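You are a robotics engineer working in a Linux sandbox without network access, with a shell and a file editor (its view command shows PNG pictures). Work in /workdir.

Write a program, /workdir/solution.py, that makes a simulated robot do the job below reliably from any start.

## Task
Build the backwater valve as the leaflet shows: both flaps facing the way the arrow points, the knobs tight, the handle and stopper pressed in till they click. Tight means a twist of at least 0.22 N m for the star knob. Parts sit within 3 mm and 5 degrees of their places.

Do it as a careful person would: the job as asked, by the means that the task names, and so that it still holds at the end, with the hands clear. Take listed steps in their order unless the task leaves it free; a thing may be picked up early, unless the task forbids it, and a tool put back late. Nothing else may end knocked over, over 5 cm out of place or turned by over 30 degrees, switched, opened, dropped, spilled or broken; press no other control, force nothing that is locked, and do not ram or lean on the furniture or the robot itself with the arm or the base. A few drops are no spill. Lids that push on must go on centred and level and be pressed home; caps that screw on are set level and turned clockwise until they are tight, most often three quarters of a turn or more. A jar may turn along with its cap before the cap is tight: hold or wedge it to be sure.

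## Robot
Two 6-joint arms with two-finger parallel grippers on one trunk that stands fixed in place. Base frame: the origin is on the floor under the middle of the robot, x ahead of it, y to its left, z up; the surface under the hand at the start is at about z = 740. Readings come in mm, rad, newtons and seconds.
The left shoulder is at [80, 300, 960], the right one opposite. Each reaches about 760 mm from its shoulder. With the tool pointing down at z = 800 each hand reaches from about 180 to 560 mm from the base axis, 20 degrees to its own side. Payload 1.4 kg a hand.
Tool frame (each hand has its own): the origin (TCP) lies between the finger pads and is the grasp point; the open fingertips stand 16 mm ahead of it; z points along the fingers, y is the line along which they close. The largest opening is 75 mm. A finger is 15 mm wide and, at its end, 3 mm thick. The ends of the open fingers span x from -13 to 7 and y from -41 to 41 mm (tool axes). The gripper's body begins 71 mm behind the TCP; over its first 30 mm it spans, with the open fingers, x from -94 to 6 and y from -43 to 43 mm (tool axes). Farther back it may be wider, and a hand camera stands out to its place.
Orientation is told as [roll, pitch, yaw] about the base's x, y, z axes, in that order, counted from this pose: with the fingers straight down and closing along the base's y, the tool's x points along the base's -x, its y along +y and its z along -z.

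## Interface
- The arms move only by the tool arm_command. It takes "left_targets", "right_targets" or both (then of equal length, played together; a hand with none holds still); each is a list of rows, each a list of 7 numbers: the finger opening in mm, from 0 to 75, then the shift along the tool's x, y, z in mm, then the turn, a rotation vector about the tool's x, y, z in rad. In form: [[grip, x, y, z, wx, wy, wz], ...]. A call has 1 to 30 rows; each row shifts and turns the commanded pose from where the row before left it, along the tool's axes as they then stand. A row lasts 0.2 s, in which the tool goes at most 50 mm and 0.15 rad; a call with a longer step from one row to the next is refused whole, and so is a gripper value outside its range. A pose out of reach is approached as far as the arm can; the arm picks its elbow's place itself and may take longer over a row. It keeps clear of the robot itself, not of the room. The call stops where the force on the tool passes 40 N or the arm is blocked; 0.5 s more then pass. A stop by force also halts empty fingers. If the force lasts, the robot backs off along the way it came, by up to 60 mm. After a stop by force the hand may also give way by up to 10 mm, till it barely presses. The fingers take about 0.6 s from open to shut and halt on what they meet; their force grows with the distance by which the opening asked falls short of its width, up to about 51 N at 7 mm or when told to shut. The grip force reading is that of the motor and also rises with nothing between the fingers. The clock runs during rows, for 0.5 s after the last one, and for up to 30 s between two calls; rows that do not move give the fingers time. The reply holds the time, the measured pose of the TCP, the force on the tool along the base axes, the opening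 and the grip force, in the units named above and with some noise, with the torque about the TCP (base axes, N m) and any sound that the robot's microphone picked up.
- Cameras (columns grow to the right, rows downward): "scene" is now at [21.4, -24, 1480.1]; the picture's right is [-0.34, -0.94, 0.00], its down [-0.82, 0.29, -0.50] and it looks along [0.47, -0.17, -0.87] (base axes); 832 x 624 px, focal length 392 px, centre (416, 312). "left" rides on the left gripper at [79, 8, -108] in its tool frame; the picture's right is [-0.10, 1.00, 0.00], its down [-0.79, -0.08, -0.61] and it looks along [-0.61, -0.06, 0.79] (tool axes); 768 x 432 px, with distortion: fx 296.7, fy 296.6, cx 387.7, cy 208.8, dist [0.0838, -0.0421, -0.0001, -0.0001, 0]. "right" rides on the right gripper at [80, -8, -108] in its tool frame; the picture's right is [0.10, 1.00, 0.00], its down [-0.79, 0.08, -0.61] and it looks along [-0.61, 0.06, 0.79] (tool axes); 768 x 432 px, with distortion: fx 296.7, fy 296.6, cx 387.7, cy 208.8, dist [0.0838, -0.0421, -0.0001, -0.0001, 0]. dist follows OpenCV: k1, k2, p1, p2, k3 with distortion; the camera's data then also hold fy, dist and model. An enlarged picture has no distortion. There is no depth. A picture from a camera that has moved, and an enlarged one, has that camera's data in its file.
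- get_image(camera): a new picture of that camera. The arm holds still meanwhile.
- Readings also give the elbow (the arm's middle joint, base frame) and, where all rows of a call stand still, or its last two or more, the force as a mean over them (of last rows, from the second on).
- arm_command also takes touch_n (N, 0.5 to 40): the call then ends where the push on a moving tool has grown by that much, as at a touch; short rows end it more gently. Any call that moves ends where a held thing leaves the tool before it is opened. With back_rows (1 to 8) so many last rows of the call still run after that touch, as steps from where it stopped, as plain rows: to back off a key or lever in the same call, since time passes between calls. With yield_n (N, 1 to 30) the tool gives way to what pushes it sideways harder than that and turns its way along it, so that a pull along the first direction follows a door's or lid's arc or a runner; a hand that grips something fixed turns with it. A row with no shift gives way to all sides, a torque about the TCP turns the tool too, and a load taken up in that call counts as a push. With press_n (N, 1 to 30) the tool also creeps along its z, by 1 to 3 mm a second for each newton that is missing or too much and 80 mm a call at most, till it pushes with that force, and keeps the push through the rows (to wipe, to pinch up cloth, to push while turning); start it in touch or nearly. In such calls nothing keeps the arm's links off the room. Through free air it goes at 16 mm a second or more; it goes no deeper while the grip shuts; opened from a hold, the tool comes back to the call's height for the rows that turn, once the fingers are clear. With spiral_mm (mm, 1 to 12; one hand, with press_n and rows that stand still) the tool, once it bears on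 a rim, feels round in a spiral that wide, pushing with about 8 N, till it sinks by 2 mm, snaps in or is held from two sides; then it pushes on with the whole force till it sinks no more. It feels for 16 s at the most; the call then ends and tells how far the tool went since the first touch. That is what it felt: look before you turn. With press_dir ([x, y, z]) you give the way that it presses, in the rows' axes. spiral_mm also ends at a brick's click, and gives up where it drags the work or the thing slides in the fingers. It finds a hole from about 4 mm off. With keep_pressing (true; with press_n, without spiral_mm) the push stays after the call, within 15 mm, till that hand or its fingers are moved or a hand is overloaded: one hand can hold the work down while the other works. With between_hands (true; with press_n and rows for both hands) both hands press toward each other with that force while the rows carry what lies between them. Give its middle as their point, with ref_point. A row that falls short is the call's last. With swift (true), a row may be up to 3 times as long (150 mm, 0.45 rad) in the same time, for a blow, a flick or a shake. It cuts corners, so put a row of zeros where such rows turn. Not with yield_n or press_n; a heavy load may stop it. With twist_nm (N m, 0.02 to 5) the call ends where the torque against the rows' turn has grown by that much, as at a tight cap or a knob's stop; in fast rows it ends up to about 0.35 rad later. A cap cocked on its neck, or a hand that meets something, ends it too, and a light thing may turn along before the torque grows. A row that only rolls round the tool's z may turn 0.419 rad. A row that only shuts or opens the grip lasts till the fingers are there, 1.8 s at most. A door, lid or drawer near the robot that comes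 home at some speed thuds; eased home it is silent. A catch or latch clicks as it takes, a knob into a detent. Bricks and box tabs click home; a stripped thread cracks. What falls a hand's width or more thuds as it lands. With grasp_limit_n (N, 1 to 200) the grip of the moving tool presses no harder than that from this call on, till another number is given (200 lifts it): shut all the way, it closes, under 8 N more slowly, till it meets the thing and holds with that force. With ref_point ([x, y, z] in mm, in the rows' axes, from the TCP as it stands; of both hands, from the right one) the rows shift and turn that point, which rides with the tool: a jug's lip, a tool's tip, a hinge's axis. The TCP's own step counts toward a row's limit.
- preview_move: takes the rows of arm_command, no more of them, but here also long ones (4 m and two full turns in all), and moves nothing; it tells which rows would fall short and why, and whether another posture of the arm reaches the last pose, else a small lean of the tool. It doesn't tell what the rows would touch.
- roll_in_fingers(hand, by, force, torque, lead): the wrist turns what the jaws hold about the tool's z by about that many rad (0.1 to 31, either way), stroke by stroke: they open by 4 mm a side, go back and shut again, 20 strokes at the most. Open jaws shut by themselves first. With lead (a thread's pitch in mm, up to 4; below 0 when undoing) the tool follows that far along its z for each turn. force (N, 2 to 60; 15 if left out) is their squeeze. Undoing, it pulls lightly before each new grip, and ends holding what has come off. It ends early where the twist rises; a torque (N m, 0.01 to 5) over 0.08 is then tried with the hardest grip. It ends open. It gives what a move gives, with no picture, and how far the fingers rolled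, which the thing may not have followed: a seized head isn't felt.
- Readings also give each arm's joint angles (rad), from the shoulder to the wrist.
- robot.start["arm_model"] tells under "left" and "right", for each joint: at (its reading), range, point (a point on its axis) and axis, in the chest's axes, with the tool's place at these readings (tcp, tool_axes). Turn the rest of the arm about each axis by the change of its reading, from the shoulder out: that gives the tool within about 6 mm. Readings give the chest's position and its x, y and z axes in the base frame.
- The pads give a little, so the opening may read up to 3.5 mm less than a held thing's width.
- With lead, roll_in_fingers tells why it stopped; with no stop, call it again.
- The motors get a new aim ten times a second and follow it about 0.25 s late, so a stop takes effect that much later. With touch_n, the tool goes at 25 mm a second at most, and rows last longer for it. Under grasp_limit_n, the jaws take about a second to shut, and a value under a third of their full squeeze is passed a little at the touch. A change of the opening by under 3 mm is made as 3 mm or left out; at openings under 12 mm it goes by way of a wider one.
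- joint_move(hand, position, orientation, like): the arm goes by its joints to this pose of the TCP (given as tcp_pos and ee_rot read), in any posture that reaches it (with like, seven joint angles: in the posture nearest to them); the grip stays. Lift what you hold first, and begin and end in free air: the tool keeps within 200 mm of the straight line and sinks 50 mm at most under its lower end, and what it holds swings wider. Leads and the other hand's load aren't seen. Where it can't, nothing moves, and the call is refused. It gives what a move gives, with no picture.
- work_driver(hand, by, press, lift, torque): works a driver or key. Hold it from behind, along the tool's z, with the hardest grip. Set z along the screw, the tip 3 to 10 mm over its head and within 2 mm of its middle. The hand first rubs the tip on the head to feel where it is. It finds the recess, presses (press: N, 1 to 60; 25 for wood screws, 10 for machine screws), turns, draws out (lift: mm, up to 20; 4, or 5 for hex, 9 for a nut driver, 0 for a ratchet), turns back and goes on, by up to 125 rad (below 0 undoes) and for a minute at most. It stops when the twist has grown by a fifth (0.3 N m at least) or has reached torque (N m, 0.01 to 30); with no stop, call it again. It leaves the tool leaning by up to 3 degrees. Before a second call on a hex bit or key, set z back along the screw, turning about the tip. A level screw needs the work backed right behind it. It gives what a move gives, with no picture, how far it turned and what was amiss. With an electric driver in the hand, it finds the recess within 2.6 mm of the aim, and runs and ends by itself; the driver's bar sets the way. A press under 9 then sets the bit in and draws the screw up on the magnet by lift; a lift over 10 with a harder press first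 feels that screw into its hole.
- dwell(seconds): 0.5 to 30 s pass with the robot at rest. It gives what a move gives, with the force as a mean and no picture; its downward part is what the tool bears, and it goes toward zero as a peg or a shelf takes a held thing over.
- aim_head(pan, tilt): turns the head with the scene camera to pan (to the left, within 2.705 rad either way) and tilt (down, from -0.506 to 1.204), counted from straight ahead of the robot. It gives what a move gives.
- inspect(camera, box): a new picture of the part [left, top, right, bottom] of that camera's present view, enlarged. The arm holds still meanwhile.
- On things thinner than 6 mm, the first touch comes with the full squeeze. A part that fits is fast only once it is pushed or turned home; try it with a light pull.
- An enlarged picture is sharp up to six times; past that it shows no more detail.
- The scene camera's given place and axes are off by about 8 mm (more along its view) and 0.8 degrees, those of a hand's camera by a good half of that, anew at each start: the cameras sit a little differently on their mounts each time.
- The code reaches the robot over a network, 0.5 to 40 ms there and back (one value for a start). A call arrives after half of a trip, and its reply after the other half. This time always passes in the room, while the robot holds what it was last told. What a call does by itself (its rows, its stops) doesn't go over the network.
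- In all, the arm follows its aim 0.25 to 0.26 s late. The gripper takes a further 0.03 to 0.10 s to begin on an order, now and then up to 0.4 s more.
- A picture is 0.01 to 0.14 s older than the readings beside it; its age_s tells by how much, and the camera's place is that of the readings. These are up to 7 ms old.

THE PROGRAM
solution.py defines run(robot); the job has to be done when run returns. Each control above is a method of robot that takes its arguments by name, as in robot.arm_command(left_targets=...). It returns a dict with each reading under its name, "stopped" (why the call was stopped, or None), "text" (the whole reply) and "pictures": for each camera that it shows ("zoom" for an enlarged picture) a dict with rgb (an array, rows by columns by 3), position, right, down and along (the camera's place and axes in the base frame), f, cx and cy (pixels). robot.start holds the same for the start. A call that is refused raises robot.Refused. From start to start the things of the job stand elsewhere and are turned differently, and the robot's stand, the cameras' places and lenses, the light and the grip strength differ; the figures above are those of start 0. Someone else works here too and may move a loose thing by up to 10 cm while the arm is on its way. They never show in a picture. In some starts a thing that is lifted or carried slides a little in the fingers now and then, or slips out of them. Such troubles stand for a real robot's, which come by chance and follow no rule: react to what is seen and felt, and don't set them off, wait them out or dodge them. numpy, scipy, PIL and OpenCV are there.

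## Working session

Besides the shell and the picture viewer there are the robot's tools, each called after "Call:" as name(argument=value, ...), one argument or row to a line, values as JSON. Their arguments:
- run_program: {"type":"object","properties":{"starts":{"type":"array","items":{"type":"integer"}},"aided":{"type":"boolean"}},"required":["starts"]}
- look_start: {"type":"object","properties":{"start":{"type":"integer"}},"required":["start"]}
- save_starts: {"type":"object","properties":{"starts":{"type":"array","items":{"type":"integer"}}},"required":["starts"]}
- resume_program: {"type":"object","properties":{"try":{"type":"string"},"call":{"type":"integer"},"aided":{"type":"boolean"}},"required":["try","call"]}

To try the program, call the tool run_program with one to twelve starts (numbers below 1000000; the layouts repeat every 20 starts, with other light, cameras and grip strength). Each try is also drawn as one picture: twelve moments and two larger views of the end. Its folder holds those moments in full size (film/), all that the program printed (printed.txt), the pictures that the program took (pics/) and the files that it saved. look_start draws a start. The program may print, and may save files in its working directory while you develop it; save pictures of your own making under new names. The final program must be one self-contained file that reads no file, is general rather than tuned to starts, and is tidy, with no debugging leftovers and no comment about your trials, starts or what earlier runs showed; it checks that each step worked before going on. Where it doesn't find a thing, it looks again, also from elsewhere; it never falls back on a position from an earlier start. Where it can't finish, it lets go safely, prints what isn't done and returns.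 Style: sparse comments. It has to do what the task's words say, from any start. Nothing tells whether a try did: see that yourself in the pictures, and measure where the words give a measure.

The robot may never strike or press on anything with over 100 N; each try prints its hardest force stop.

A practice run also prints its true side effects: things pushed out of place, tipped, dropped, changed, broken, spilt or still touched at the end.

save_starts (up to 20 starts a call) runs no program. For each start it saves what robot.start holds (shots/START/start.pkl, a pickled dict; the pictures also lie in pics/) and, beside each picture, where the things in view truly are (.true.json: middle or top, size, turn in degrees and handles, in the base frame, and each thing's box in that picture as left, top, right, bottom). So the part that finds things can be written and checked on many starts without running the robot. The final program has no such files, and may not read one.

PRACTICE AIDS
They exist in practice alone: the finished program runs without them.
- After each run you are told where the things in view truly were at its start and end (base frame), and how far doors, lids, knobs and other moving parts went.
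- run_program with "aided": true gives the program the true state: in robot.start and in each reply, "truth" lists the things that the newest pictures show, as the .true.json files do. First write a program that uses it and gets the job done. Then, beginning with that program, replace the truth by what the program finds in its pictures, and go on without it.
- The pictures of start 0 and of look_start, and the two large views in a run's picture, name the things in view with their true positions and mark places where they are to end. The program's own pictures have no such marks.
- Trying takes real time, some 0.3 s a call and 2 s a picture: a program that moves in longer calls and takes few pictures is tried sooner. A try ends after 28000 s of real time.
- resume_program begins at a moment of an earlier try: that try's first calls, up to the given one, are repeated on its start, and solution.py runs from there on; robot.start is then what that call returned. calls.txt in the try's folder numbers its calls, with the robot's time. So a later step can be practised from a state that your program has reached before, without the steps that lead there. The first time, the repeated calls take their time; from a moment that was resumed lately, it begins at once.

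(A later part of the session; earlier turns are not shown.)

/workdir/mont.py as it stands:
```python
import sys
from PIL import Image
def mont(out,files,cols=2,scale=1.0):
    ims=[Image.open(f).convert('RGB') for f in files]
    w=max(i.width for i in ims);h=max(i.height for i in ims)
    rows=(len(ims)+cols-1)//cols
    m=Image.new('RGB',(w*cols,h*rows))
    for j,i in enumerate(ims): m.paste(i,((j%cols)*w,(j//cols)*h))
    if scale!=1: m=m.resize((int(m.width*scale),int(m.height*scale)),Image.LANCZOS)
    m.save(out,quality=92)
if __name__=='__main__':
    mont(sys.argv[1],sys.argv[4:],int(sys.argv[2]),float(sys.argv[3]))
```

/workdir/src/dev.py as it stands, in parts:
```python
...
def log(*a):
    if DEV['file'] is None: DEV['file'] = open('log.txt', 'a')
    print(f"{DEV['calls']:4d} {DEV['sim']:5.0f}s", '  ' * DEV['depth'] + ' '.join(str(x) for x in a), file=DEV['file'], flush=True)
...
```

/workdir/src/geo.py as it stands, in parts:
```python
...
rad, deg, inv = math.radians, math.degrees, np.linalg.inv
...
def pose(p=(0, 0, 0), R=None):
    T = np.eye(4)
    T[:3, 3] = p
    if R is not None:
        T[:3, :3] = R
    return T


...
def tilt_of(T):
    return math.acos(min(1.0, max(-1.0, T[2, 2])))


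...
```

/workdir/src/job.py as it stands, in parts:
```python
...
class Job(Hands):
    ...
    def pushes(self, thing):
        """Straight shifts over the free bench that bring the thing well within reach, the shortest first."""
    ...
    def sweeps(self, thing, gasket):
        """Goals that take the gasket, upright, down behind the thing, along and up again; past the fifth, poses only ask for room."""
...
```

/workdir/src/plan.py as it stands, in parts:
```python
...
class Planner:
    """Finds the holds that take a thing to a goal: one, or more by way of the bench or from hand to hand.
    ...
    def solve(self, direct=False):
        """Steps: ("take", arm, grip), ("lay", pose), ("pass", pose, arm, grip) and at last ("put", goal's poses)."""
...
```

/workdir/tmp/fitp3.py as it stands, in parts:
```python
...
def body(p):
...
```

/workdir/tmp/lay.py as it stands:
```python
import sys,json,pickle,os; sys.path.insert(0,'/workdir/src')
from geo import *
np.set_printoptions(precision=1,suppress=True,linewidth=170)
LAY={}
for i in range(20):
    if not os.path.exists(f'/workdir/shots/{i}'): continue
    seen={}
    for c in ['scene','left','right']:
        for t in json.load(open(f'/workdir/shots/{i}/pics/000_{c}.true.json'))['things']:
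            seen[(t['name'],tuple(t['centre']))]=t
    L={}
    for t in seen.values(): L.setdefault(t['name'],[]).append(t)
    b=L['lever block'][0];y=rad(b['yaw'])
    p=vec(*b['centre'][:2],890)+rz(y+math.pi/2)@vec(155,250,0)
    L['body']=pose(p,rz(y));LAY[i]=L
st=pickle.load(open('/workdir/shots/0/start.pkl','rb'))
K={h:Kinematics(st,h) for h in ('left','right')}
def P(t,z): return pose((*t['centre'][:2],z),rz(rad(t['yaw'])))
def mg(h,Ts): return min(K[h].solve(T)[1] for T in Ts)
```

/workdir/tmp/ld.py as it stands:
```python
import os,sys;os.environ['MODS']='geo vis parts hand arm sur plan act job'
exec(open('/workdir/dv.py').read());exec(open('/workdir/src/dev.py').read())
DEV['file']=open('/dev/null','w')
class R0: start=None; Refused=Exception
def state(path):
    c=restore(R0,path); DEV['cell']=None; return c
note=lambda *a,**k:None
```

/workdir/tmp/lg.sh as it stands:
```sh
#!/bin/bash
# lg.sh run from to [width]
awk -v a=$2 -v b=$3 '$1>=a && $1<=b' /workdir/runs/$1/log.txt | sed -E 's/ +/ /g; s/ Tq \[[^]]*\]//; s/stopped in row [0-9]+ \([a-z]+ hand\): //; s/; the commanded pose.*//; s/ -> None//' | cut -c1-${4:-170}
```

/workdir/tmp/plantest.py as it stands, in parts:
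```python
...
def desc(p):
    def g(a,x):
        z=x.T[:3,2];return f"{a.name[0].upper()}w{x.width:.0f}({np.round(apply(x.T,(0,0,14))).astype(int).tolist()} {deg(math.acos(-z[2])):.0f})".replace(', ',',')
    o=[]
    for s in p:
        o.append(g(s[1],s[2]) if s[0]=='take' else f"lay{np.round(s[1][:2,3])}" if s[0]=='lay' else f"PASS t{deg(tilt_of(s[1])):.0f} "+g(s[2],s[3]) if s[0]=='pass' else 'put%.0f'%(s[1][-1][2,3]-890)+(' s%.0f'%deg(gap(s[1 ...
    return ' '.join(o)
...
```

```bash
cd /workdir && ls runs/027_start0/o00[89]* runs/027_start0/o010* runs/027_start0/o012* | xargs -n1 basename | tr '\n' ' '; python3 mont.py tmp/a.jpg 2 1 runs/027_start0/o0108_gauge_GATE.jpg runs/027_start0/o0108_set_by_valve_BODY.jpg runs/027_start0/o0109_gauge_GATE.jpg runs/027_start0/o0107_set_by_valve_BODY.jpg; tmp/lg.sh 027_start0 76 96 200
```

```text
o0080_regard_GATE.jpg o0083_regard_GATE.jpg o0087_spot_GATE.jpg o0089_spot_GATE.jpg o0101_set_by_valve_BODY.jpg o0102_gauge_GATE.jpg o0102_set_by_valve_BODY.jpg o0103_gauge_GATE.jpg o0107_set_by_valve_BODY.jpg o0108_gauge_GATE.jpg o0108_set_by_valve_BODY.jpg o0109_gauge_GATE.jpg o0120_gauge_GATE.jpg o0120_set_by_valve_BODY.jpg o0121_gauge_GATE.jpg o0127_set_by_valve_BODY.jpg o0128_gauge_GATE.jpg o0128_set_by_valve_BODY.jpg o0129_gauge_GATE.jpg  76 156s L glide <-368.5,35.0,-4.1 y-121 t148> 25 touch_n=14 | at [-368.8 35. -3.8] lag [-0. 0.2 0.3] open 58.1 F [0. 0. 1.] 
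 76 156s L settle <-368.5,35.0,-4.1 y-121 t148> 1.20 -> 0.43 | at [-368.8 35. -3.8] lag [-0. 0.1 0.1] open 58.1 F [0. 0. 1.] 
 77 157s L fingers 0 | at [-368.8 35.3 -4. ] lag [ 0.3 0.1 -0.1] open 43.2 F [-0. 1. 0.] 
 77 157s clasp left steel gate w44([-3,0,123] 30) | at [-368.8 35.3 -4. ] lag [ 0.3 0.1 -0.1] open 43.2 F [-0. 1. 0.] 
 77 157s `grab -> True 
 78 159s L glide <-368.8,35.3,46.0 y-121 t148> 50 | at [-369.7 32.3 41.2] lag [-2.9 0.9 -4.9] open 43.2 F [-0. 0. -3.] 
 79 160s L settle <-368.8,35.3,46.0 y-121 t148> 4 tries=2 -> 1.83 | at [-369.4 33.6 45.6] lag [-0.8 0.3 -0.2] open 43.2 F [ 1. -2. -3.] 
 80 160s ~ regard GATE sup 0.70 n 621 moved [-0.2 0.1 -0.6 -0.3 -0.1 0.4]
 80 160s ~ regard GATE sup 0.70 n 621 moved [-0.2 0.1 -0.6 -0.3 -0.1 0.4]
 80 160s PLAN steel gate 5.4 cpu 1.7: (pass <-345.9,38.4,86.3 y158 t70> right w6([0,-41,97] 60)) put <-45.0,-0.0,-90.0 y0 t0>
 80 160s hand_over left <-345.9,38.4,86.3 y158 t70> right w6([0,-41,97] 60)
 82 171s L travel <-375.0,-86.0,133.8 y129 t121> | at [-377.4 -86.8 123.6] lag [ -0.8 2.3 -10.2] open 43.2 F [ 0. -2. -2.] 
 83 171s ~ regard GATE sup 0.73 n 623 moved [ 0.6 0.1 -0.1 -0.3 0.4 0. ]
 83 171s ~ regard GATE sup 0.73 n 623 moved [ 0.6 0.1 -0.1 -0.3 0.4 0. ]
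 84 173s R fingers 26 | at [ 188.5 -306.2 184.3] lag [-0.8 0.8 -0.4] open 26.4 F [ 1. -1. 0.] 
 86 183s R travel <-318.5,-62.9,207.2 y64 t153> | at [-318.4 -62.7 206. ] lag [ 0.3 -0.1 -1.2] open 26.4 F [ 0. -0. 0.] 
 87 183s ~ spot GATE sup 0.81 n 284 moved [-0.2 -2.4 5.4 0.1 0.1 -0. ]
 87 183s spot right steel gate (5 5 5 0.02 0.02 0.02) -> <-346.9,35.8,77.5 y157 t68> 
 88 185s R glide <-331.4,-53.7,176.0 y64 t153> 60 touch_n=14 | at [-331.3 -53.4 175. ] lag [ 0.4 -0.1 -1. ] open 26.4 F [-0. -0. 1.] 
 88 185s R settle <-331.4,-53.7,176.0 y64 t153> 1.20 -> 0.65 | at [-331.3 -53.4 175. ] lag [ 0.2 -0.1 -0.5] open 26.4 F [-0. -0. 1.] 
 89 185s ~ spot GATE sup 0.80 n 291 moved [ 0.2 -1.1 1.1 -0.3 -0.3 -0. ]
 89 185s spot right steel gate (5 5 5 0.02 0.02 0.02) -> <-347.9,36.4,73.8 y157 t69> 
 90 187s R glide <-340.6,-47.1,153.8 y64 t153> 25 touch_n=14 | at [-341.6 -47.9 154.2] lag [-0.8 0.9 0.5] open 26.4 F [-1. -0. -0.] 
 91 188s R settle <-340.6,-47.1,153.8 y64 t153> 1.20 -> 0.95 | at [-340.7 -46.5 152.5] lag [ 0.3 0.1 -0.7] open 26.4 F [-0. -0. -1.] 
 92 189s R fingers 0 | at [-340.3 -46.5 152.6] lag [ 0.3 -0.3 -0.6] open 5.8 F [ 0. 0. -1.] 
 92 189s clasp right steel gate w6([0,-41,97] 60) | at [-340.3 -46.5 152.6] lag [ 0.3 -0.3 -0.6] open 5.8 F [ 0. 0. -1.] 
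 93 190s L fingers 63.70 | at [-377.2 -86.3 125.6] lag [-0.3 2.2 -8.2] open 63.1 F [ 0. 1. -3.] 
 94 192s L glide <-411.6,-123.9,157.3 y130 t122> | at [-408.7 -122. 159.1] lag [ 1.9 -2.8 1.9] open 63.4 F [1. 1. 0.] 
 96 204s L travel [ 1.2 -0.3 1.7 1.2 0. 0. ] | at [-883. -319.3 197. ] lag [-2. 1.1 2.1] open 63.4 F [-0. -1. 0.] cpu 1.9
 96 204s PLAN steel gate 1.5 cpu 0.0: put <-45.0,-0.0,-90.0 y0 t0>
```

View /workdir/tmp/a.jpg

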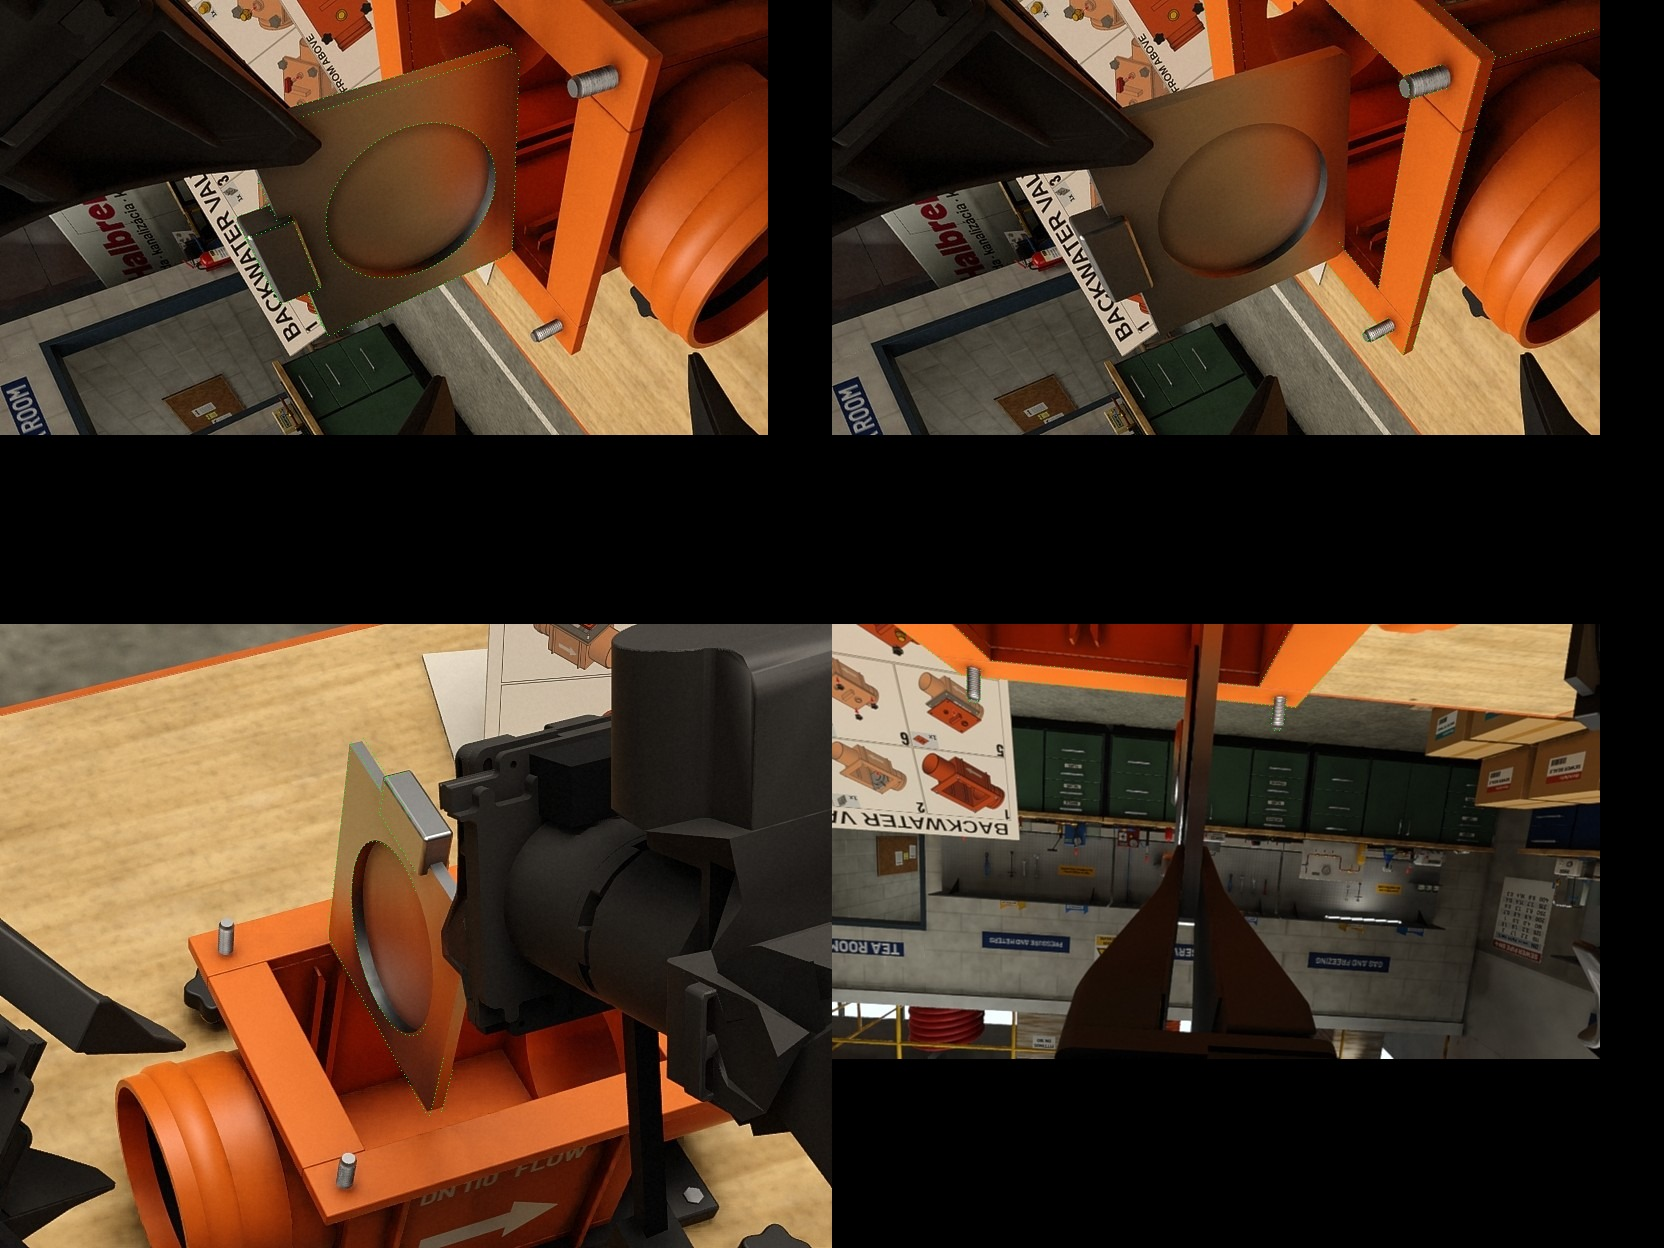

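```bash
cd /workdir && tmp/lg.sh 027_start0 196 207 170 | grep -v settle; grep -h "~ examine" runs/02[5-7]*/log.txt | sed -E 's/ +/ /g' | awk '{print $5,$7,$9}' | sort | awk '{a[$1]=a[$1]" "$2"/"$3} END{for(k in a) print k,a[k]}'; python3 mont.py tmp/a.jpg 2 1 runs/027_start0/o020*_examine_GATE.jpg $(ls runs/027_start1/o*_examine_GATE.jpg | head -2) $(ls runs/027_start14/o*_examine_GATE.jpg | head -1)
```

```text
 196 411s ~ set_by_valve BODY sup 0.78 n 530 moved [-1.7 -1.7 1.5 0. 0.5 0. ]
 197 411s ~ set_by_valve BODY sup 0.84 n 325 moved [ 0. 0.2 0.1 -0. 0. -0. ]
 197 411s ~ gauge GATE sup 0.13 n 238 moved [-1. -0.1 -0.9 0.1 -1.7 1.1]
 197 411s ~ gauge GATE sup 0.13 n 242 moved [ 1.1 -0. -3.1 -0.1 -5.6 0.7]
 198 411s ~ gauge GATE sup 0.26 n 141 moved [ 0.9 0.7 -3.9 -0.5 3.2 0.5]
 198 411s `gauge <-45.7,3.2,-75.0 y-0 t0> lead [[-46.0, -58.8, -75.0], [-45.4, 65.2, -75.0], [-45.7, 3.2, -35.0]] true [489.0, -297.0, 941.0] y-90.0 t57 
 198 411s `put -> (right (<-45.0,-0.0,22.0 y0 t0> <-45.0,-0.0,8.0 y0 t0> <-45.0,-0.0,-90.0 y0 t0>)) cpu 19.0
 199 413s R fingers 16.30 | at [-46.3 -50.8 25.7] lag [ 1.2 -0.4 -0.5] open 16.8 F [-2. -1. -0.] 
 199 413s leave right
 200 414s R glide <-46.4,-75.9,68.9 y-90 t120> | at [-46.4 -74.3 70.9] lag [1.4 0. 2.2] open 16.8 F [1. 0. 0.] 
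 202 422s L travel [ 1.2 -0.3 1.7 1.2 0. 0. ] | at [-882.3 -316.9 195.7] lag [0.4 0.4 0.8] open 63.4 F [1. 1. 2.] 
 203 426s R travel [-1.2 -0.3 1.7 1.2 0. 0. ] | at [ 189.8 -304.8 182.9] lag [ 0.6 -0.5 -1.6] open 16.8 F [ 0. 1. -0.] 
 203 426s examine steel gate <-45.0,-0.0,-132.0 y0 t0> (0.70 0.01)
 204 426s ~ examine GATE sup 0.23 n 420 moved [ 0.4 0.8 9.1 -0.8 -0.3 0.5]
 205 430s R travel [ 0.13 -0.07 1.76 0.99 0.12 0.29] 50 | at [-74.5 -92.1 125.5] lag [-0.1 -0.7 1.2] open 16.8 F [-1. -0. 0.] 
 206 430s ~ set_by_valve BODY sup 0.86 n 614 moved [ 0.2 0.4 -0.9 0. 0. -0. ]
 207 434s R travel [-1.2 -0.3 1.7 1.2 0. 0. ] | at [ 190.6 -303.8 185.8] lag [ 1.6 -1.2 1.3] open 16.8 F [0. 0. 1.] 
 207 434s ~ examine GATE sup 0.46 n 281 moved [-0.1 -0.3 -1.5 0.5 -0.3 -0.3]
 207 434s `examine -> True 
 207 434s === CHECKPOINT steel gate done real 470s cpu 51s pics 76 rss 298 MB
 207 434s === STEP black gate
 207 434s locate black gate <25.0,0.0,-132.0 y0 t0> (0.70 0.01)
 207 434s scan scene (leaflet lid gasket black gate knob 1 knob 2 knob 3 knob 4)
LID  0.62/181 0.77/1627 0.77/1650 0.77/1652 0.79/1511 0.80/113 0.80/1631 0.81/1435 0.81/1508 0.82/109 0.82/1392 0.82/1510 0.83/1334 0.84/1437 0.84/1637
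GASKET  0.81/1044 0.84/1066 0.84/1098 0.85/1066 0.85/958 0.86/1048 0.86/1119 0.86/946 0.87/1068 0.88/1174 0.89/1088
HANDLE  0.00/0 0.00/0 0.00/0 0.00/0 0.00/0 0.59/89 0.63/333 0.63/54 0.65/119 0.68/262 0.71/244 0.71/246 0.71/290 0.72/246 0.72/272 0.73/255 0.75/226 0.76/209 0.77/192 0.78/75 0.79/46 0.80/173 0.82/41 0.83/194
KNOB  0.18/153 0.20/128 0.21/186 0.22/185 0.23/184 0.23/185 0.24/141 0.24/185 0.27/113 0.28/80 0.31/112 0.33/57 0.34/148 0.36/136 0.41/138 0.42/108 0.42/129 0.82/183 0.82/32 0.83/250 0.84/209 0.85/149 0.85/172 0.85/192 0.85/224 0.85/225 0.85/231 0.86/148 0.86/167 0.86/171 0.86/190 0.86/195 0.87/144 0.87/149 0.87/168 0.87/199 0.87/209 0.88/144 0.88/150 0.88/153 0.88/154 0.88/196 0.88/224 0.89/166 0.89/181 0.89/196 0.90/149 0.90/173 0.91/159 0.91/169
GATE  0.15/212 0.15/482 0.16/201 0.16/487 0.23/420 0.34/206 0.40/341 0.46/281 0.56/587 0.57/595 0.58/596 0.58/598 0.59/168 0.64/402 0.64/434 0.68/354 0.68/363 0.68/370 0.69/367 0.69/383 0.69/397 0.71/382 0.71/406 0.74/374 0.74/459 0.75/343 0.76/396 0.78/408 0.79/389
STOPPER  0.80/247 0.81/231 0.81/267 0.87/221 0.87/240 0.88/211 0.88/254
```

View /workdir/tmp/a.jpg

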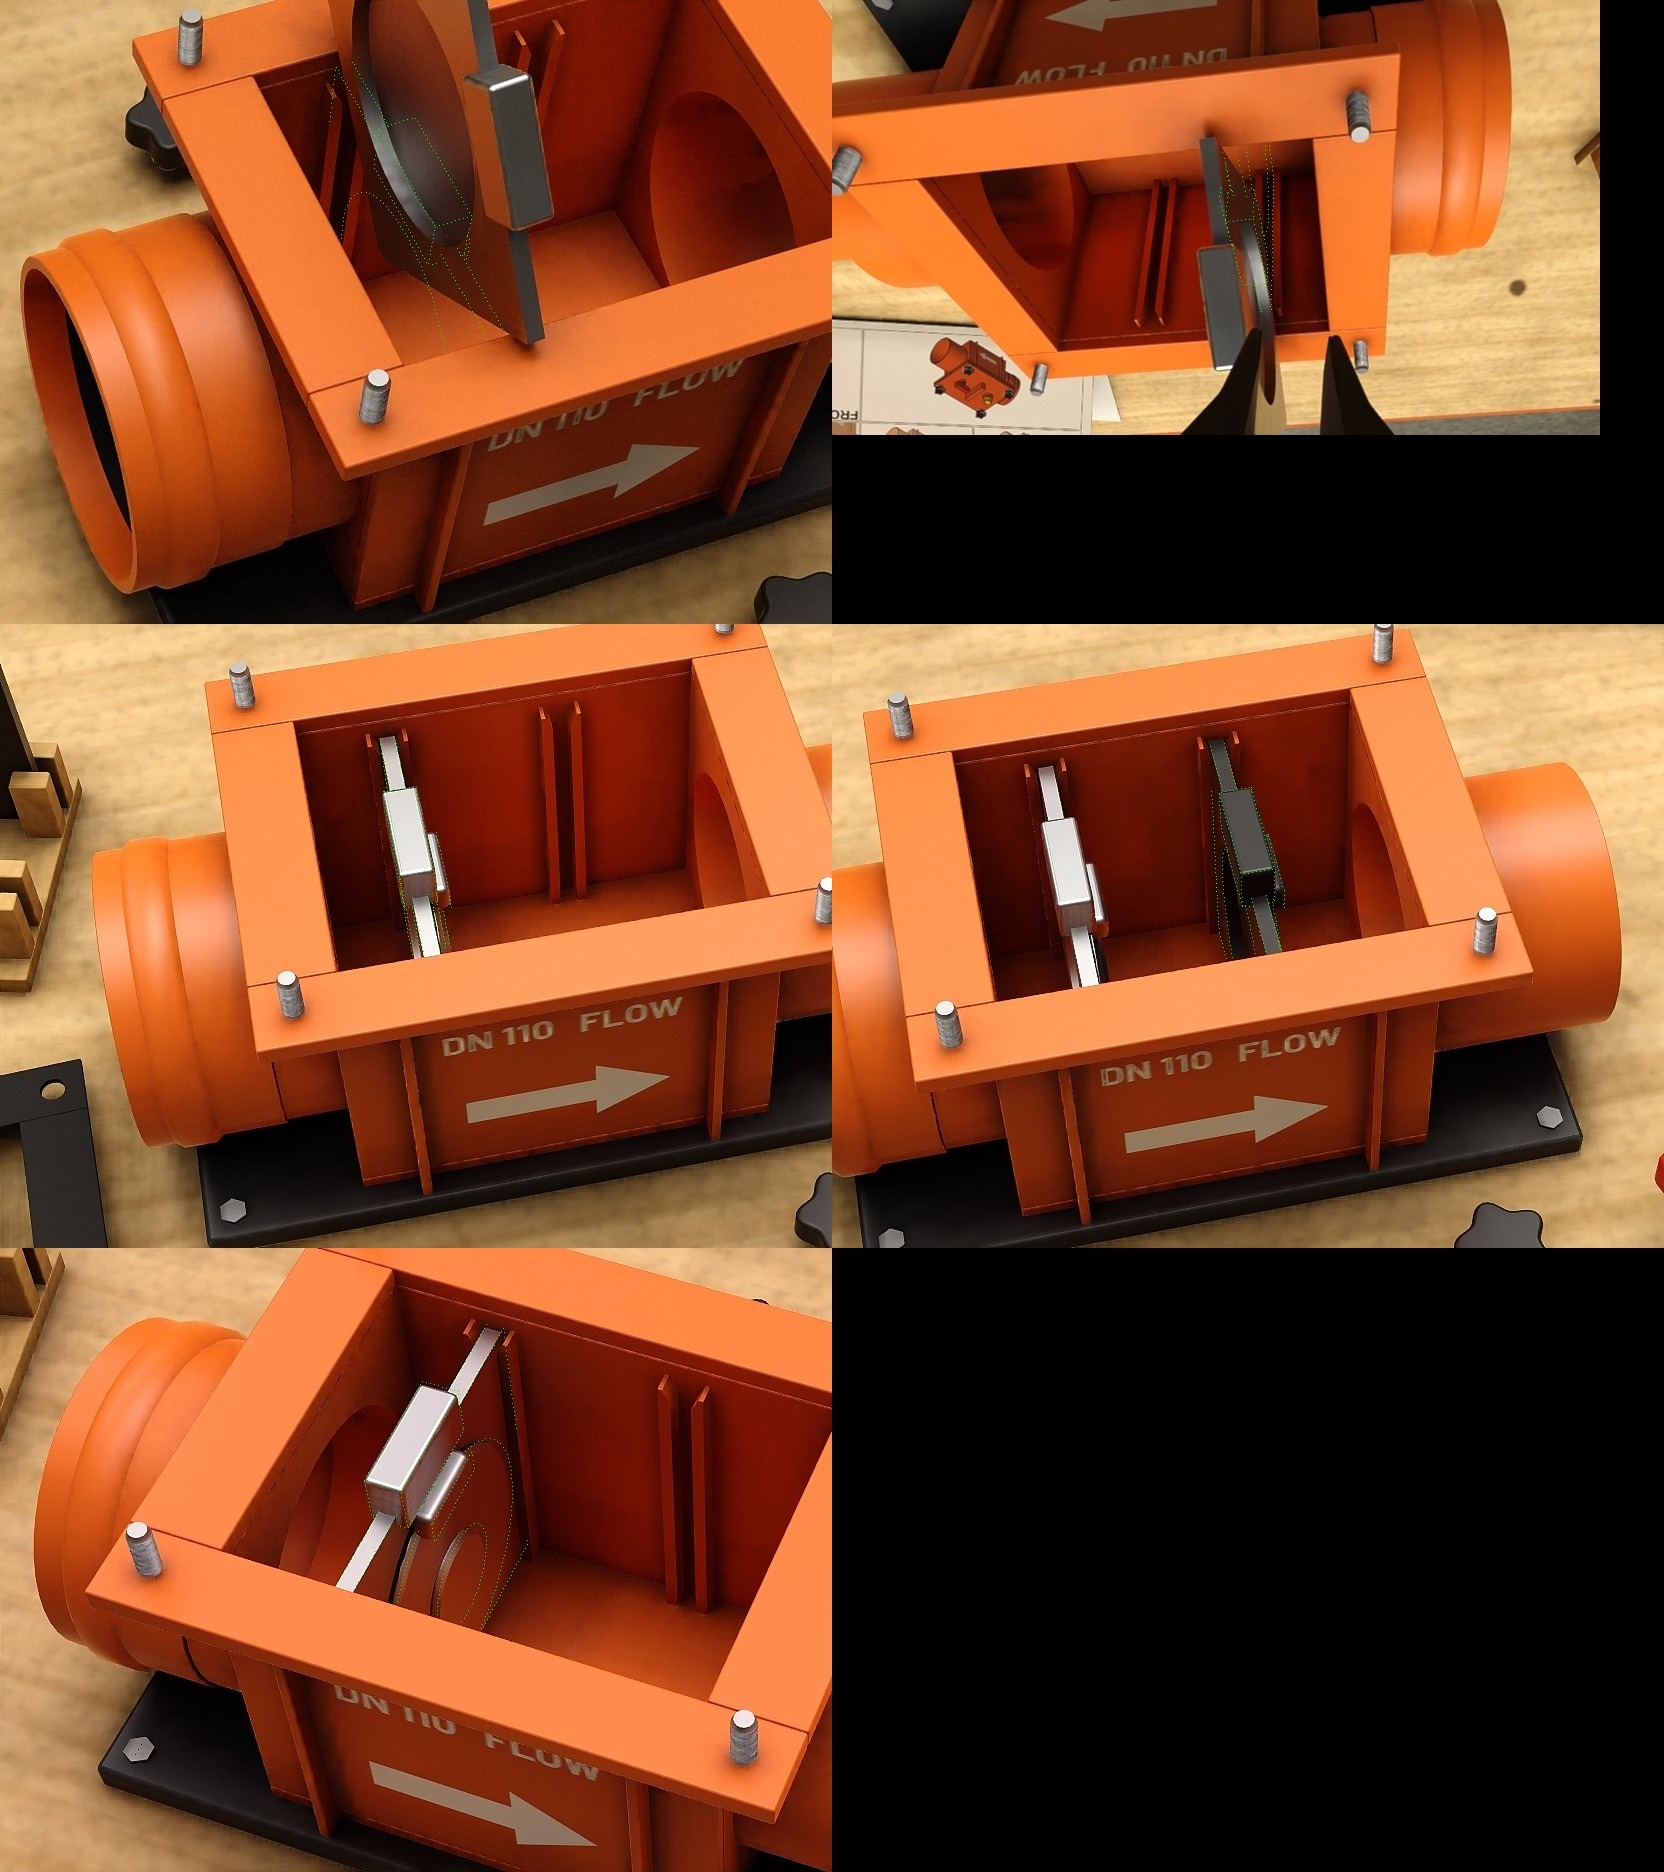

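```bash
cd /workdir && cat > tmp/ev.sh <<'E'
#!/bin/bash
# ev.sh run [from to] [extra pattern]
awk -v a=${2:-0} -v b=${3:-99999} '$1>=a && $1<=b' /workdir/runs/$1/log.txt | grep -E "PLAN|TROUBLE|STEP|STOPPED|TEXT${4:+|$4}" | grep -v "as much as was asked" | sed -E 's/ +/ /g; s/ Tq \[[^]]*\]//; s/stopped in row [0-9]+ \([a-z]+ hand\): //; s/; the commanded pose.*//; s/ -> None//; s/ cpu [0-9.]+//' | cut -c1-${W:-190}
E
chmod +x tmp/ev.sh; tmp/ev.sh 027_start8 0 999 'thing knob|fetch|confirm knob|`confirm' | head -70; for r in runs/025_* runs/027_*; do echo $r $(awk '/ lower /{if(n!="")printf n" ";n=0} /work_in/{n++} END{print n}' $r/log.txt) watchers $(grep -c ' post_watcher' $r/log.txt)/$(grep -c '`post_watcher' $r/log.txt); done
```

```text
 10 14s `confirm -> leaflet 
 11 14s `confirm -> lid 
 12 14s `confirm -> gasket 
 13 14s `confirm -> steel gate 
 14 14s `confirm -> black gate 
 14 14s confirm knob 1 KNOB scene fit0.91/23
 15 14s `confirm -> knob 1 
 15 14s confirm knob 2 KNOB scene fit0.89/23
 16 14s `confirm -> knob 2 
 16 14s confirm knob 3 KNOB scene fit0.88/24
 17 14s `confirm -> knob 3 
 18 14s `confirm -> handle 
 19 14s `confirm -> stopper 
 20 14s `confirm -> block 
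 61 118s confirm knob 4 KNOB right fit0.85/43
 62 118s `confirm -> knob 4 
 63 126s thing knob 1 <-226.5,-20.5,-150.0 y25 t0> [549.1 199.4 752.4] yaw -63.4 
 63 126s thing knob 2 <341.7,-190.0,-150.0 y-69 t0> [ 389.3 -371.4 752.5] yaw -158.2 
 63 126s thing knob 3 <-36.9,-191.9,-150.0 y5 t0> [381.2 6.2 752.5] yaw -84.2 
 63 126s thing knob 4 <21.8,173.4,-150.1 y53 t0> [748.5 -44.5 752.3] yaw -36.3 
 63 126s === STEP steel gate
 64 126s confirm knob 2 KNOB scene fit0.91/23
 65 126s `confirm -> knob 2 
 65 126s PLAN steel gate 5.4: (take left w44([-4,0,124] 38)) (pass <124.4,-45.9,124.2 y153 t91> right w6([0,-41,97] 60)) put <-45.0,0.0,-90.0 y0 t0>
 76 146s PLAN steel gate 5.3: (pass <124.4,-45.9,124.2 y153 t91> right w6([0,-41,97] 60)) put <-45.0,0.0,-90.0 y0 t0>
 92 194s PLAN steel gate 1.4: put <-45.0,0.0,-100.5 y0 t0>
 121 248s === STEP black gate
 122 248s confirm knob 2 KNOB scene fit0.91/23
 123 248s `confirm -> knob 2 
 123 248s PLAN black gate 5.4: (take left w44([-7,0,125] 90)) (pass <-178.4,-118.6,124.1 y-91 t101> right w6([0,-41,97] 38)) put <25.0,-0.0,-100.5 y0 t0>
 134 269s PLAN black gate 5.4: (pass <-178.4,-118.6,124.1 y-91 t101> right w6([0,-41,97] 38)) put <25.0,-0.0,-100.5 y0 t0>
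 152 314s PLAN black gate 1.2: put <25.0,-0.0,-100.5 y0 t0>
 182 372s === STEP gasket
 182 372s fetch knob 1
 183 372s confirm knob 2 KNOB scene fit0.91/23
 184 372s `confirm -> knob 2 
 184 372s PLAN gasket 7.7: (take right w28([96,-40,1] 52)) put <196.2,183.2,-35.9 y25 t80>
 195 401s PLAN gasket 6.6: put <228.6,198.3,-49.5 y25 t60>
 209 441s confirm knob 1 KNOB scene fit0.91/23
 210 441s `confirm -> knob 1 
 210 441s confirm knob 2 KNOB scene fit0.84/16
 211 441s `confirm -> knob 2 
 211 441s fetch knob 2
 212 441s confirm knob 1 KNOB scene fit0.91/23
 213 441s `confirm -> knob 1 
 213 441s confirm knob 2 KNOB scene fit0.80/17
 214 441s `confirm -> knob 2 
 214 441s TROUBLE in fetch : no way found to get at the knob 2
 215 441s confirm knob 1 KNOB scene fit0.91/23
 216 441s `confirm -> knob 1 
 216 441s confirm knob 2 KNOB scene fit0.83/16
 217 441s `confirm -> knob 2 
 217 441s fetch knob 2
 218 441s confirm knob 1 KNOB scene fit0.91/23
 219 441s `confirm -> knob 1 
 219 441s confirm knob 2 KNOB scene fit0.72/14
 220 441s `confirm -> knob 2 
 220 441s TROUBLE in fetch : no way found to get at the knob 2
 221 441s confirm knob 1 KNOB scene fit0.91/23
 222 441s `confirm -> knob 1 
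 222 441s confirm knob 2 KNOB scene fit0.69/16
 223 441s `confirm -> knob 2 
 224 441s confirm knob 1 KNOB scene fit0.91/23
 225 441s `confirm -> knob 1 
 225 441s confirm knob 2 KNOB scene fit0.84/16
 226 441s `confirm -> knob 2 
 226 441s PLAN gasket 1.6: put <-0.0,0.0,8.5 y0 t0>
 258 509s === STEP lid
 259 509s confirm knob 1 KNOB scene fit0.91/23
 260 509s `confirm -> knob 1 
runs/025_start0 watchers 0/0
runs/025_start1 watchers 0/0
runs/025_start12 watchers 0/0
runs/025_start13 watchers 0/0
runs/025_start14 0 0 0 0 3 1 3 4 0 watchers 5/5
runs/025_start15 0 0 0 0 1 1 1 1 1 0 watchers 10/10
runs/025_start18 0 0 0 0 watchers 4/4
runs/025_start3 watchers 0/0
runs/025_start4 0 0 0 1 1 1 1 1 0 0 watchers 10/10
runs/025_start6 0 0 0 0 1 1 1 1 1 1 0 watchers 11/11
runs/025_start8 watchers 0/0
runs/025_start9 watchers 0/0
runs/027_start0 1 17 0 3 3 3 3 3 3 2 3 3 1 3 1 3 5 3 3 3 1 watchers 6/6
runs/027_start1 0 0 0 0 3 0 1 1 1 1 0 1 watchers 10/10
runs/027_start14 0 0 1 3 1 1 1 1 1 0 watchers 10/10
runs/027_start3 0 0 0 1 1 1 1 1 1 0 1 watchers 11/11
runs/027_start8 0 0 1 0 1 watchers 5/5
runs/027_start9 0 1 0 0 1 1 1 1 1 1 watchers 10/10
```

```bash
cd /workdir && cat > tmp/t7.py <<'E'
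exec(open('/workdir/tmp/ld.py').read())
exec('def desc(p):'+open('/workdir/tmp/plantest.py').read().split('def desc(p):')[1].split('def goals')[0])
c=state(sys.argv[1]);k=c.things['knob 1'];g=c.things['gasket']
print((inv(c.body.T)@k.T)[:3,3],[(p@c.body.T[:3,:3]).round() for p in c.pushes(k)])
G=list(c.sweeps(k,g))
def slant(P):
    R=(inv(c.body.T)@P[1])[:3,:3];n=R[:,2]*np.sign(R[0,2]);return round(deg(math.atan2(n[1],n[0]))/5)*5
for s in sorted(set(slant(P) for _,P in G)):
    GG=[(0,P) for _,P in G if slant(P)==s];t=time.time()
    try: pl=Planner(c,g,GG);p=pl.solve();print(s,len(GG),round(pl.total,1),desc(p),(inv(c.body.T)@p[-1][1][1])[:3,3].round(),deg(tilt_of(p[-1][1][1])),round(time.time()-t))
    except Trouble as e: print(s,len(GG),e)
E
ls runs/027_start8/state*; python3 tmp/t7.py runs/027_start8/state_182.pkl; python3 tmp/t7.py runs/025_start18/state_184.pkl; python3 mont.py tmp/a.jpg 2 1 $(ls runs/027_start8/o02[01]*KNOB.jpg | head -2)
```

```text
runs/027_start8/state_121.pkl
runs/027_start8/state_182.pkl
runs/027_start8/state_258.pkl
runs/027_start8/state_307.pkl
runs/027_start8/state_404.pkl
runs/027_start8/state_63.pkl
[  21.77  173.38 -150.12] [array([180.,   0.,   0.]), array([197., -35.,   0.])]
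-45 10 3.7 Lw28([-96,0,-4] 0) PASS t78 Rw28([96,-20,-1] 30) put-39 s0 [-18. 199. -34.] 90.00000000000001 4
25 6 2.8 Rw28([96,-40,1] 52) put-41 s0 [-14. 183. -36.] 80.0 0
30 14 2.5 Rw28([96,-40,1] 52) put-46 s0 [  1. 194. -41.] 70.0 0
35 26 4.2 Lw28([-96,0,-4] 0) PASS t89 Rw28([96,-20,1] 68) put-41 s0 [-16. 186. -36.] 80.0 3
[ -19.99  154.42 -150.15] [array([220.,   0.,   0.]), array([217., -38.,   0.])]
20 2 4.9 Lw28([-96,0,-4] 0) PASS t89 Rw28([96,-40,1] 60) put-54 s0 [-29. 191. -49.] 59.99999999999999 3
25 28 2.8 Rw28([96,-40,1] 52) put-46 s0 [-48. 188. -41.] 70.0 0
30 32 2.1 Rw28([96,-40,1] 52) put-46 s0 [-51. 190. -41.] 70.0 0
35 34 1.7 Rw28([96,-40,1] 45) put-41 s0 [-70. 181. -36.] 80.0 0
```

```bash
cd /workdir && tmp/lg.sh 027_start8 192 209 200 | grep -v settle; tmp/lg.sh 026_start18 184 250 200 | grep -E "PLAN|regard|way KNOB|glide|fetch" | head -50; python3 mont.py tmp/a.jpg 2 1 $(ls runs/027_start8/o0{19,20}*regard_GASKET.jpg | tail -2)
```

```text
 192 398s R glide <-177.7,-205.4,-122.8 y-87 t127> 25 touch_n=14 | at [-178.2 -206.3 -123.3] lag [-0.9 0.5 -0.5] open 40.4 F [-0. -1. 1.] 
 193 400s R fingers 0 | at [-178. -206.1 -123.3] lag [-0.2 0.1 -0.3] open 27.2 F [ 0. -1. 1.] 
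 193 400s clasp right gasket w28([96,-40,1] 52) | at [-178. -206.1 -123.3] lag [-0.2 0.1 -0.3] open 27.2 F [ 0. -1. 1.] 
 193 400s `grab -> True cpu 2.9
 194 401s R glide <-178.0,-206.1,-98.3 y-88 t127> 50 | at [-175.4 -207.1 -102.1] lag [-1.1 -2.6 -3.8] open 27.2 F [ 0. 1. -0.] 
 195 401s ~ regard GASKET sup 0.82 n 484 moved [ 3.1 0.5 0.3 -0.3 0.1 0.3]
 195 401s ~ regard GASKET sup 0.96 n 410 moved [ 6.8 0.4 -6.3 -0.8 6.5 -0.1]
 195 401s PLAN gasket 6.6 cpu 0.1: put <228.6,198.3,-49.5 y25 t60>
 198 416s R travel <78.0,159.1,89.8 y-10 t105> | at [ 80.3 156.6 85.9] lag [-2.5 -2.3 -3.9] open 27.2 F [-0. -0. -2.] 
 199 416s ~ regard GASKET sup 0.87 n 228 moved [ 0.7 0.3 -0. -0.2 -0.2 -0.1]
 199 416s ~ regard GASKET sup 0.87 n 232 moved [ 2.6 1.2 -0. -0.2 -0.2 -0.1]
 199 416s ~ set_by_valve BODY sup 0.84 n 35 moved [ 0.6 0. 0.3 0.1 -0. -0.3]
 200 417s R glide <78.3,158.4,89.9 y-10 t105> 35 | at [ 80.2 156.1 87.3] lag [-2.3 -1.8 -2.6] open 27.2 F [-1. -1. -1.] 
 201 420s R glide <78.3,158.4,39.9 y-10 t105> 35 | at [ 79.9 156.2 39.3] lag [-2.3 -1.6 -0.6] open 27.2 F [-0. -1. -1.] 
 203 427s R glide <288.3,158.4,39.9 y-10 t105> 35 | at [285.3 156.8 36.2] lag [-1.5 3.1 -3.7] open 27.2 F [-0. 1. -0.] 
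 204 428s R glide <268.3,158.4,39.9 y-10 t105> 35 | at [268.9 156.5 36.5] lag [-1.9 -0.5 -3.4] open 27.2 F [-0. -1. -1.] 
 205 430s R glide <268.3,158.4,89.9 y-10 t105> 35 | at [269.9 155.6 83.2] lag [-2.9 -1.5 -6.7] open 27.2 F [ 1. 1. -1.] 
 206 430s ~ regard GASKET sup 0.92 n 412 moved [-1.1 -0.7 -0.1 -0.4 -0.1 -0.1]
 206 430s ~ regard GASKET sup 0.93 n 412 moved [-2.1 -1.2 0. -0.4 -0.1 -0.1]
 206 430s locate knob 1
 208 441s R travel [-1.2 -0.3 1.7 1.2 0. 0. ] | at [ 506.2 -425. 197.2] lag [-1.2 1.1 -2.2] open 27.2 F [ 1. -0. 0.] 
 208 441s scan scene (leaflet lid knob 2 knob 3 knob 4 handle stopper block)
 209 441s review . (leaflet lid knob 2 knob 3 knob 4 handle stopper block)
 209 441s ~ review LEAFLET sup 0.71 n 136 moved [-4.5 0.5 1.1 -0.1 0.3 -0.4]
 209 441s ~ review LID sup 0.77 n 205 moved [-0.8 -2.7 0. -0.1 0. -1.5]
 209 441s ~ review KNOB sup 0.00 n 0 moved [ 0. 0. -0. -0. -0. -0.]
 209 441s ~ review KNOB sup 0.89 n 23 moved [ 0.2 0.5 -0. 0. 0. -0.2]
 209 441s ~ review KNOB sup 0.90 n 25 moved [-0.4 -0.2 -0. 0. 0. 0.1]
 209 441s ~ review HANDLE sup 0.75 n 46 moved [ 0.5 -0.4 0. 0. 0. 0.6]
 209 441s ~ review STOPPER sup 0.71 n 40 moved [ 0.8 0.5 0. 0. -0. 0. ]
 209 441s ~ review BLOCK sup 0.82 n 58 moved [ 0.3 0.1 0. -0. -0. -0.4]
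 209 441s guesses KNOB . -> (fit0.91/23 fit0.84/16) 
 209 441s confirm knob 1 KNOB scene fit0.91/23
 184 0s fetch knob 1
 185 0s PLAN gasket 3.6 cpu 0.1: (take right w28([96,-40,1] 45)) put <180.1,181.3,-35.9 y35 t80>
 190 424s R glide <-215.0,-113.0,-98.7 y-72 t135> 60 touch_n=14 | at [-217.5 -114.6 -97.4] lag [-1.6 2.5 1.4] open 40.3 F [-2. -1. 1.] 
 193 427s R glide <-217.8,-103.1,-121.9 y-72 t135> 25 touch_n=14 | at [-217.2 -103. -120.9] lag [ 0.2 -0.6 1. ] open 40.3 F [-0. -0. 0.] 
 195 429s TROUBLE in glide : the gasket slipped out of the fingers
 195 429s TROUBLE in fetch : the gasket slipped out of the fingers
 200 441s fetch knob 1
 201 441s PLAN gasket 3.6 cpu 0.1: (take right w28([96,-40,1] 45)) put <180.1,181.3,-35.9 y35 t80>
 206 465s R glide <-213.5,-116.0,-99.3 y-72 t135> 60 touch_n=14 | at [-215.3 -117.3 -97.9] lag [-1.2 1.8 1.3] open 39.9 F [ 1. 3. -1.] 
 209 468s R glide <-214.5,-104.7,-121.9 y-72 t135> 25 touch_n=14 | at [-213.2 -105.8 -121.1] lag [-1.2 -1.3 0.8] open 39.9 F [-1. -2. 1.] 
 212 471s R glide <-215.1,-104.3,-96.8 y-72 t135> 50 | at [-213.2 -106.3 -100.9] lag [-2.1 -2. -4. ] open 27.0 F [ 0. 1. -2.] 
 213 471s ~ regard GASKET sup 0.82 n 504 moved [ 0.2 -0.1 -0. 0. 0.1 0.1]
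 213 471s ~ regard GASKET sup 0.82 n 504 moved [ 0.2 -0.1 -0. 0. 0.1 0.1]
 213 471s PLAN gasket 3.3 cpu 0.0: put <180.1,181.3,-35.9 y35 t80>
 217 489s ~ regard GASKET sup 0.69 n 292 moved [ 1.2 0.6 -0.2 -0.2 0.2 -0. ]
 217 489s ~ regard GASKET sup 0.73 n 239 moved [ -3.5 -6.5 -0.7 -1.6 2.4 -15.5]
 218 490s R glide <-35.7,143.3,110.5 y-10 t97> 35 | at [-35.4 143.2 110.7] lag [-0.1 -0.3 0.1] open 27.0 F [-0. -1. -1.] 
 219 492s R glide <-35.7,143.3,60.5 y-10 t97> 35 | at [-35. 144.6 61.4] lag [ 1.3 -0.7 0.8] open 27.0 F [ 0. -0. -1.] 
 221 501s R glide <214.3,143.3,60.5 y-10 t97> 35 | at [213.9 144. 55.5] lag [ 0.6 0.5 -5. ] open 27.0 F [ 2. 1. -0.] 
 222 502s R glide <194.3,143.3,60.5 y-10 t97> 35 | at [195. 143.5 56.8] lag [ 0.1 -0.6 -3.8] open 27.0 F [-1. -1. 0.] 
 223 504s R glide <194.3,143.3,110.5 y-10 t97> 35 | at [194.4 144.5 103.7] lag [ 1.1 -0. -6.8] open 27.0 F [-0. 0. -0.] 
 224 504s ~ regard GASKET sup 0.75 n 506 moved [ 0.7 0.5 -0. -0.1 0.4 -0.2]
 224 504s ~ regard GASKET sup 0.78 n 431 moved [ 1.3 -6. -1.1 -1.5 2.6 -15.4]
 228 515s ~ way KNOB sup 0.90 n 68 share [0.59 0.99] <161.9,198.1,-150.0 y-37 t0>
 228 515s fetch knob 1
 229 515s PLAN gasket 2.6 cpu 0.0: put <187.8,155.7,-34.0 y-115 t90>
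 232 535s ~ regard GASKET sup 0.70 n 296 moved [ 0.5 0.9 -0.2 -0.2 0.2 -0.3]
 232 535s ~ regard GASKET sup 0.73 n 257 moved [ 5.3 -3.8 0. -0. -0. -15.7]
 233 536s R glide <213.4,213.5,112.1 y20 t90> 35 | at [215. 217. 115.5] lag [ 3.6 -1.6 3.4] open 27.0 F [-0. 0. -0.] 
 234 538s R glide <213.4,213.5,62.1 y20 t90> 35 | at [215.6 217.4 66.5] lag [ 4. -2.3 4.3] open 27.0 F [0. 0. 0.] 
 235 542s R glide <229.0,124.9,62.1 y20 t90> 35 | at [230.3 128.9 63. ] lag [ 4. -1.3 0.9] open 27.0 F [ 2. 0. -2.] 
 236 543s R glide <225.6,144.6,62.1 y20 t90> 35 | at [225.3 148.8 65.6] lag [4.2 0.3 3.5] open 27.0 F [-2. 0. -0.] 
 237 545s R glide <225.6,144.6,112.1 y20 t90> 35 | at [226.2 148.4 114.4] lag [ 3.9 -0.7 2.3] open 27.0 F [ 1. 0. -2.] 
 238 545s ~ regard GASKET sup 0.72 n 509 moved [ 0.6 0.8 -0. -0.2 0.2 -0.3]
 238 545s ~ regard GASKET sup 0.76 n 431 moved [ 4.8 -4. -0. -0. 0. -15.7]
 242 557s ~ way KNOB sup 0.87 n 66 share [0.56 1. ] <161.1,147.0,-150.0 y-47 t0>
 243 557s PLAN gasket 0.8 cpu 0.0: put <0.0,0.0,8.5 y-0 t0>
 248 576s ~ regard GASKET sup 0.81 n 422 moved [ 0.8 -0.2 -0. 0.1 0.4 0.5]
 248 576s ~ regard GASKET sup 0.82 n 420 moved [ 0.9 -0.1 -0.1 0.1 0.4 0.5]
 250 577s R glide <95.5,-48.7,35.1 y-90 t135> 40 | at [ 99. -47.3 37.9] lag [ 1.4 -3.4 2.8] open 27.0 F [-0. 0. 0.] 
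```

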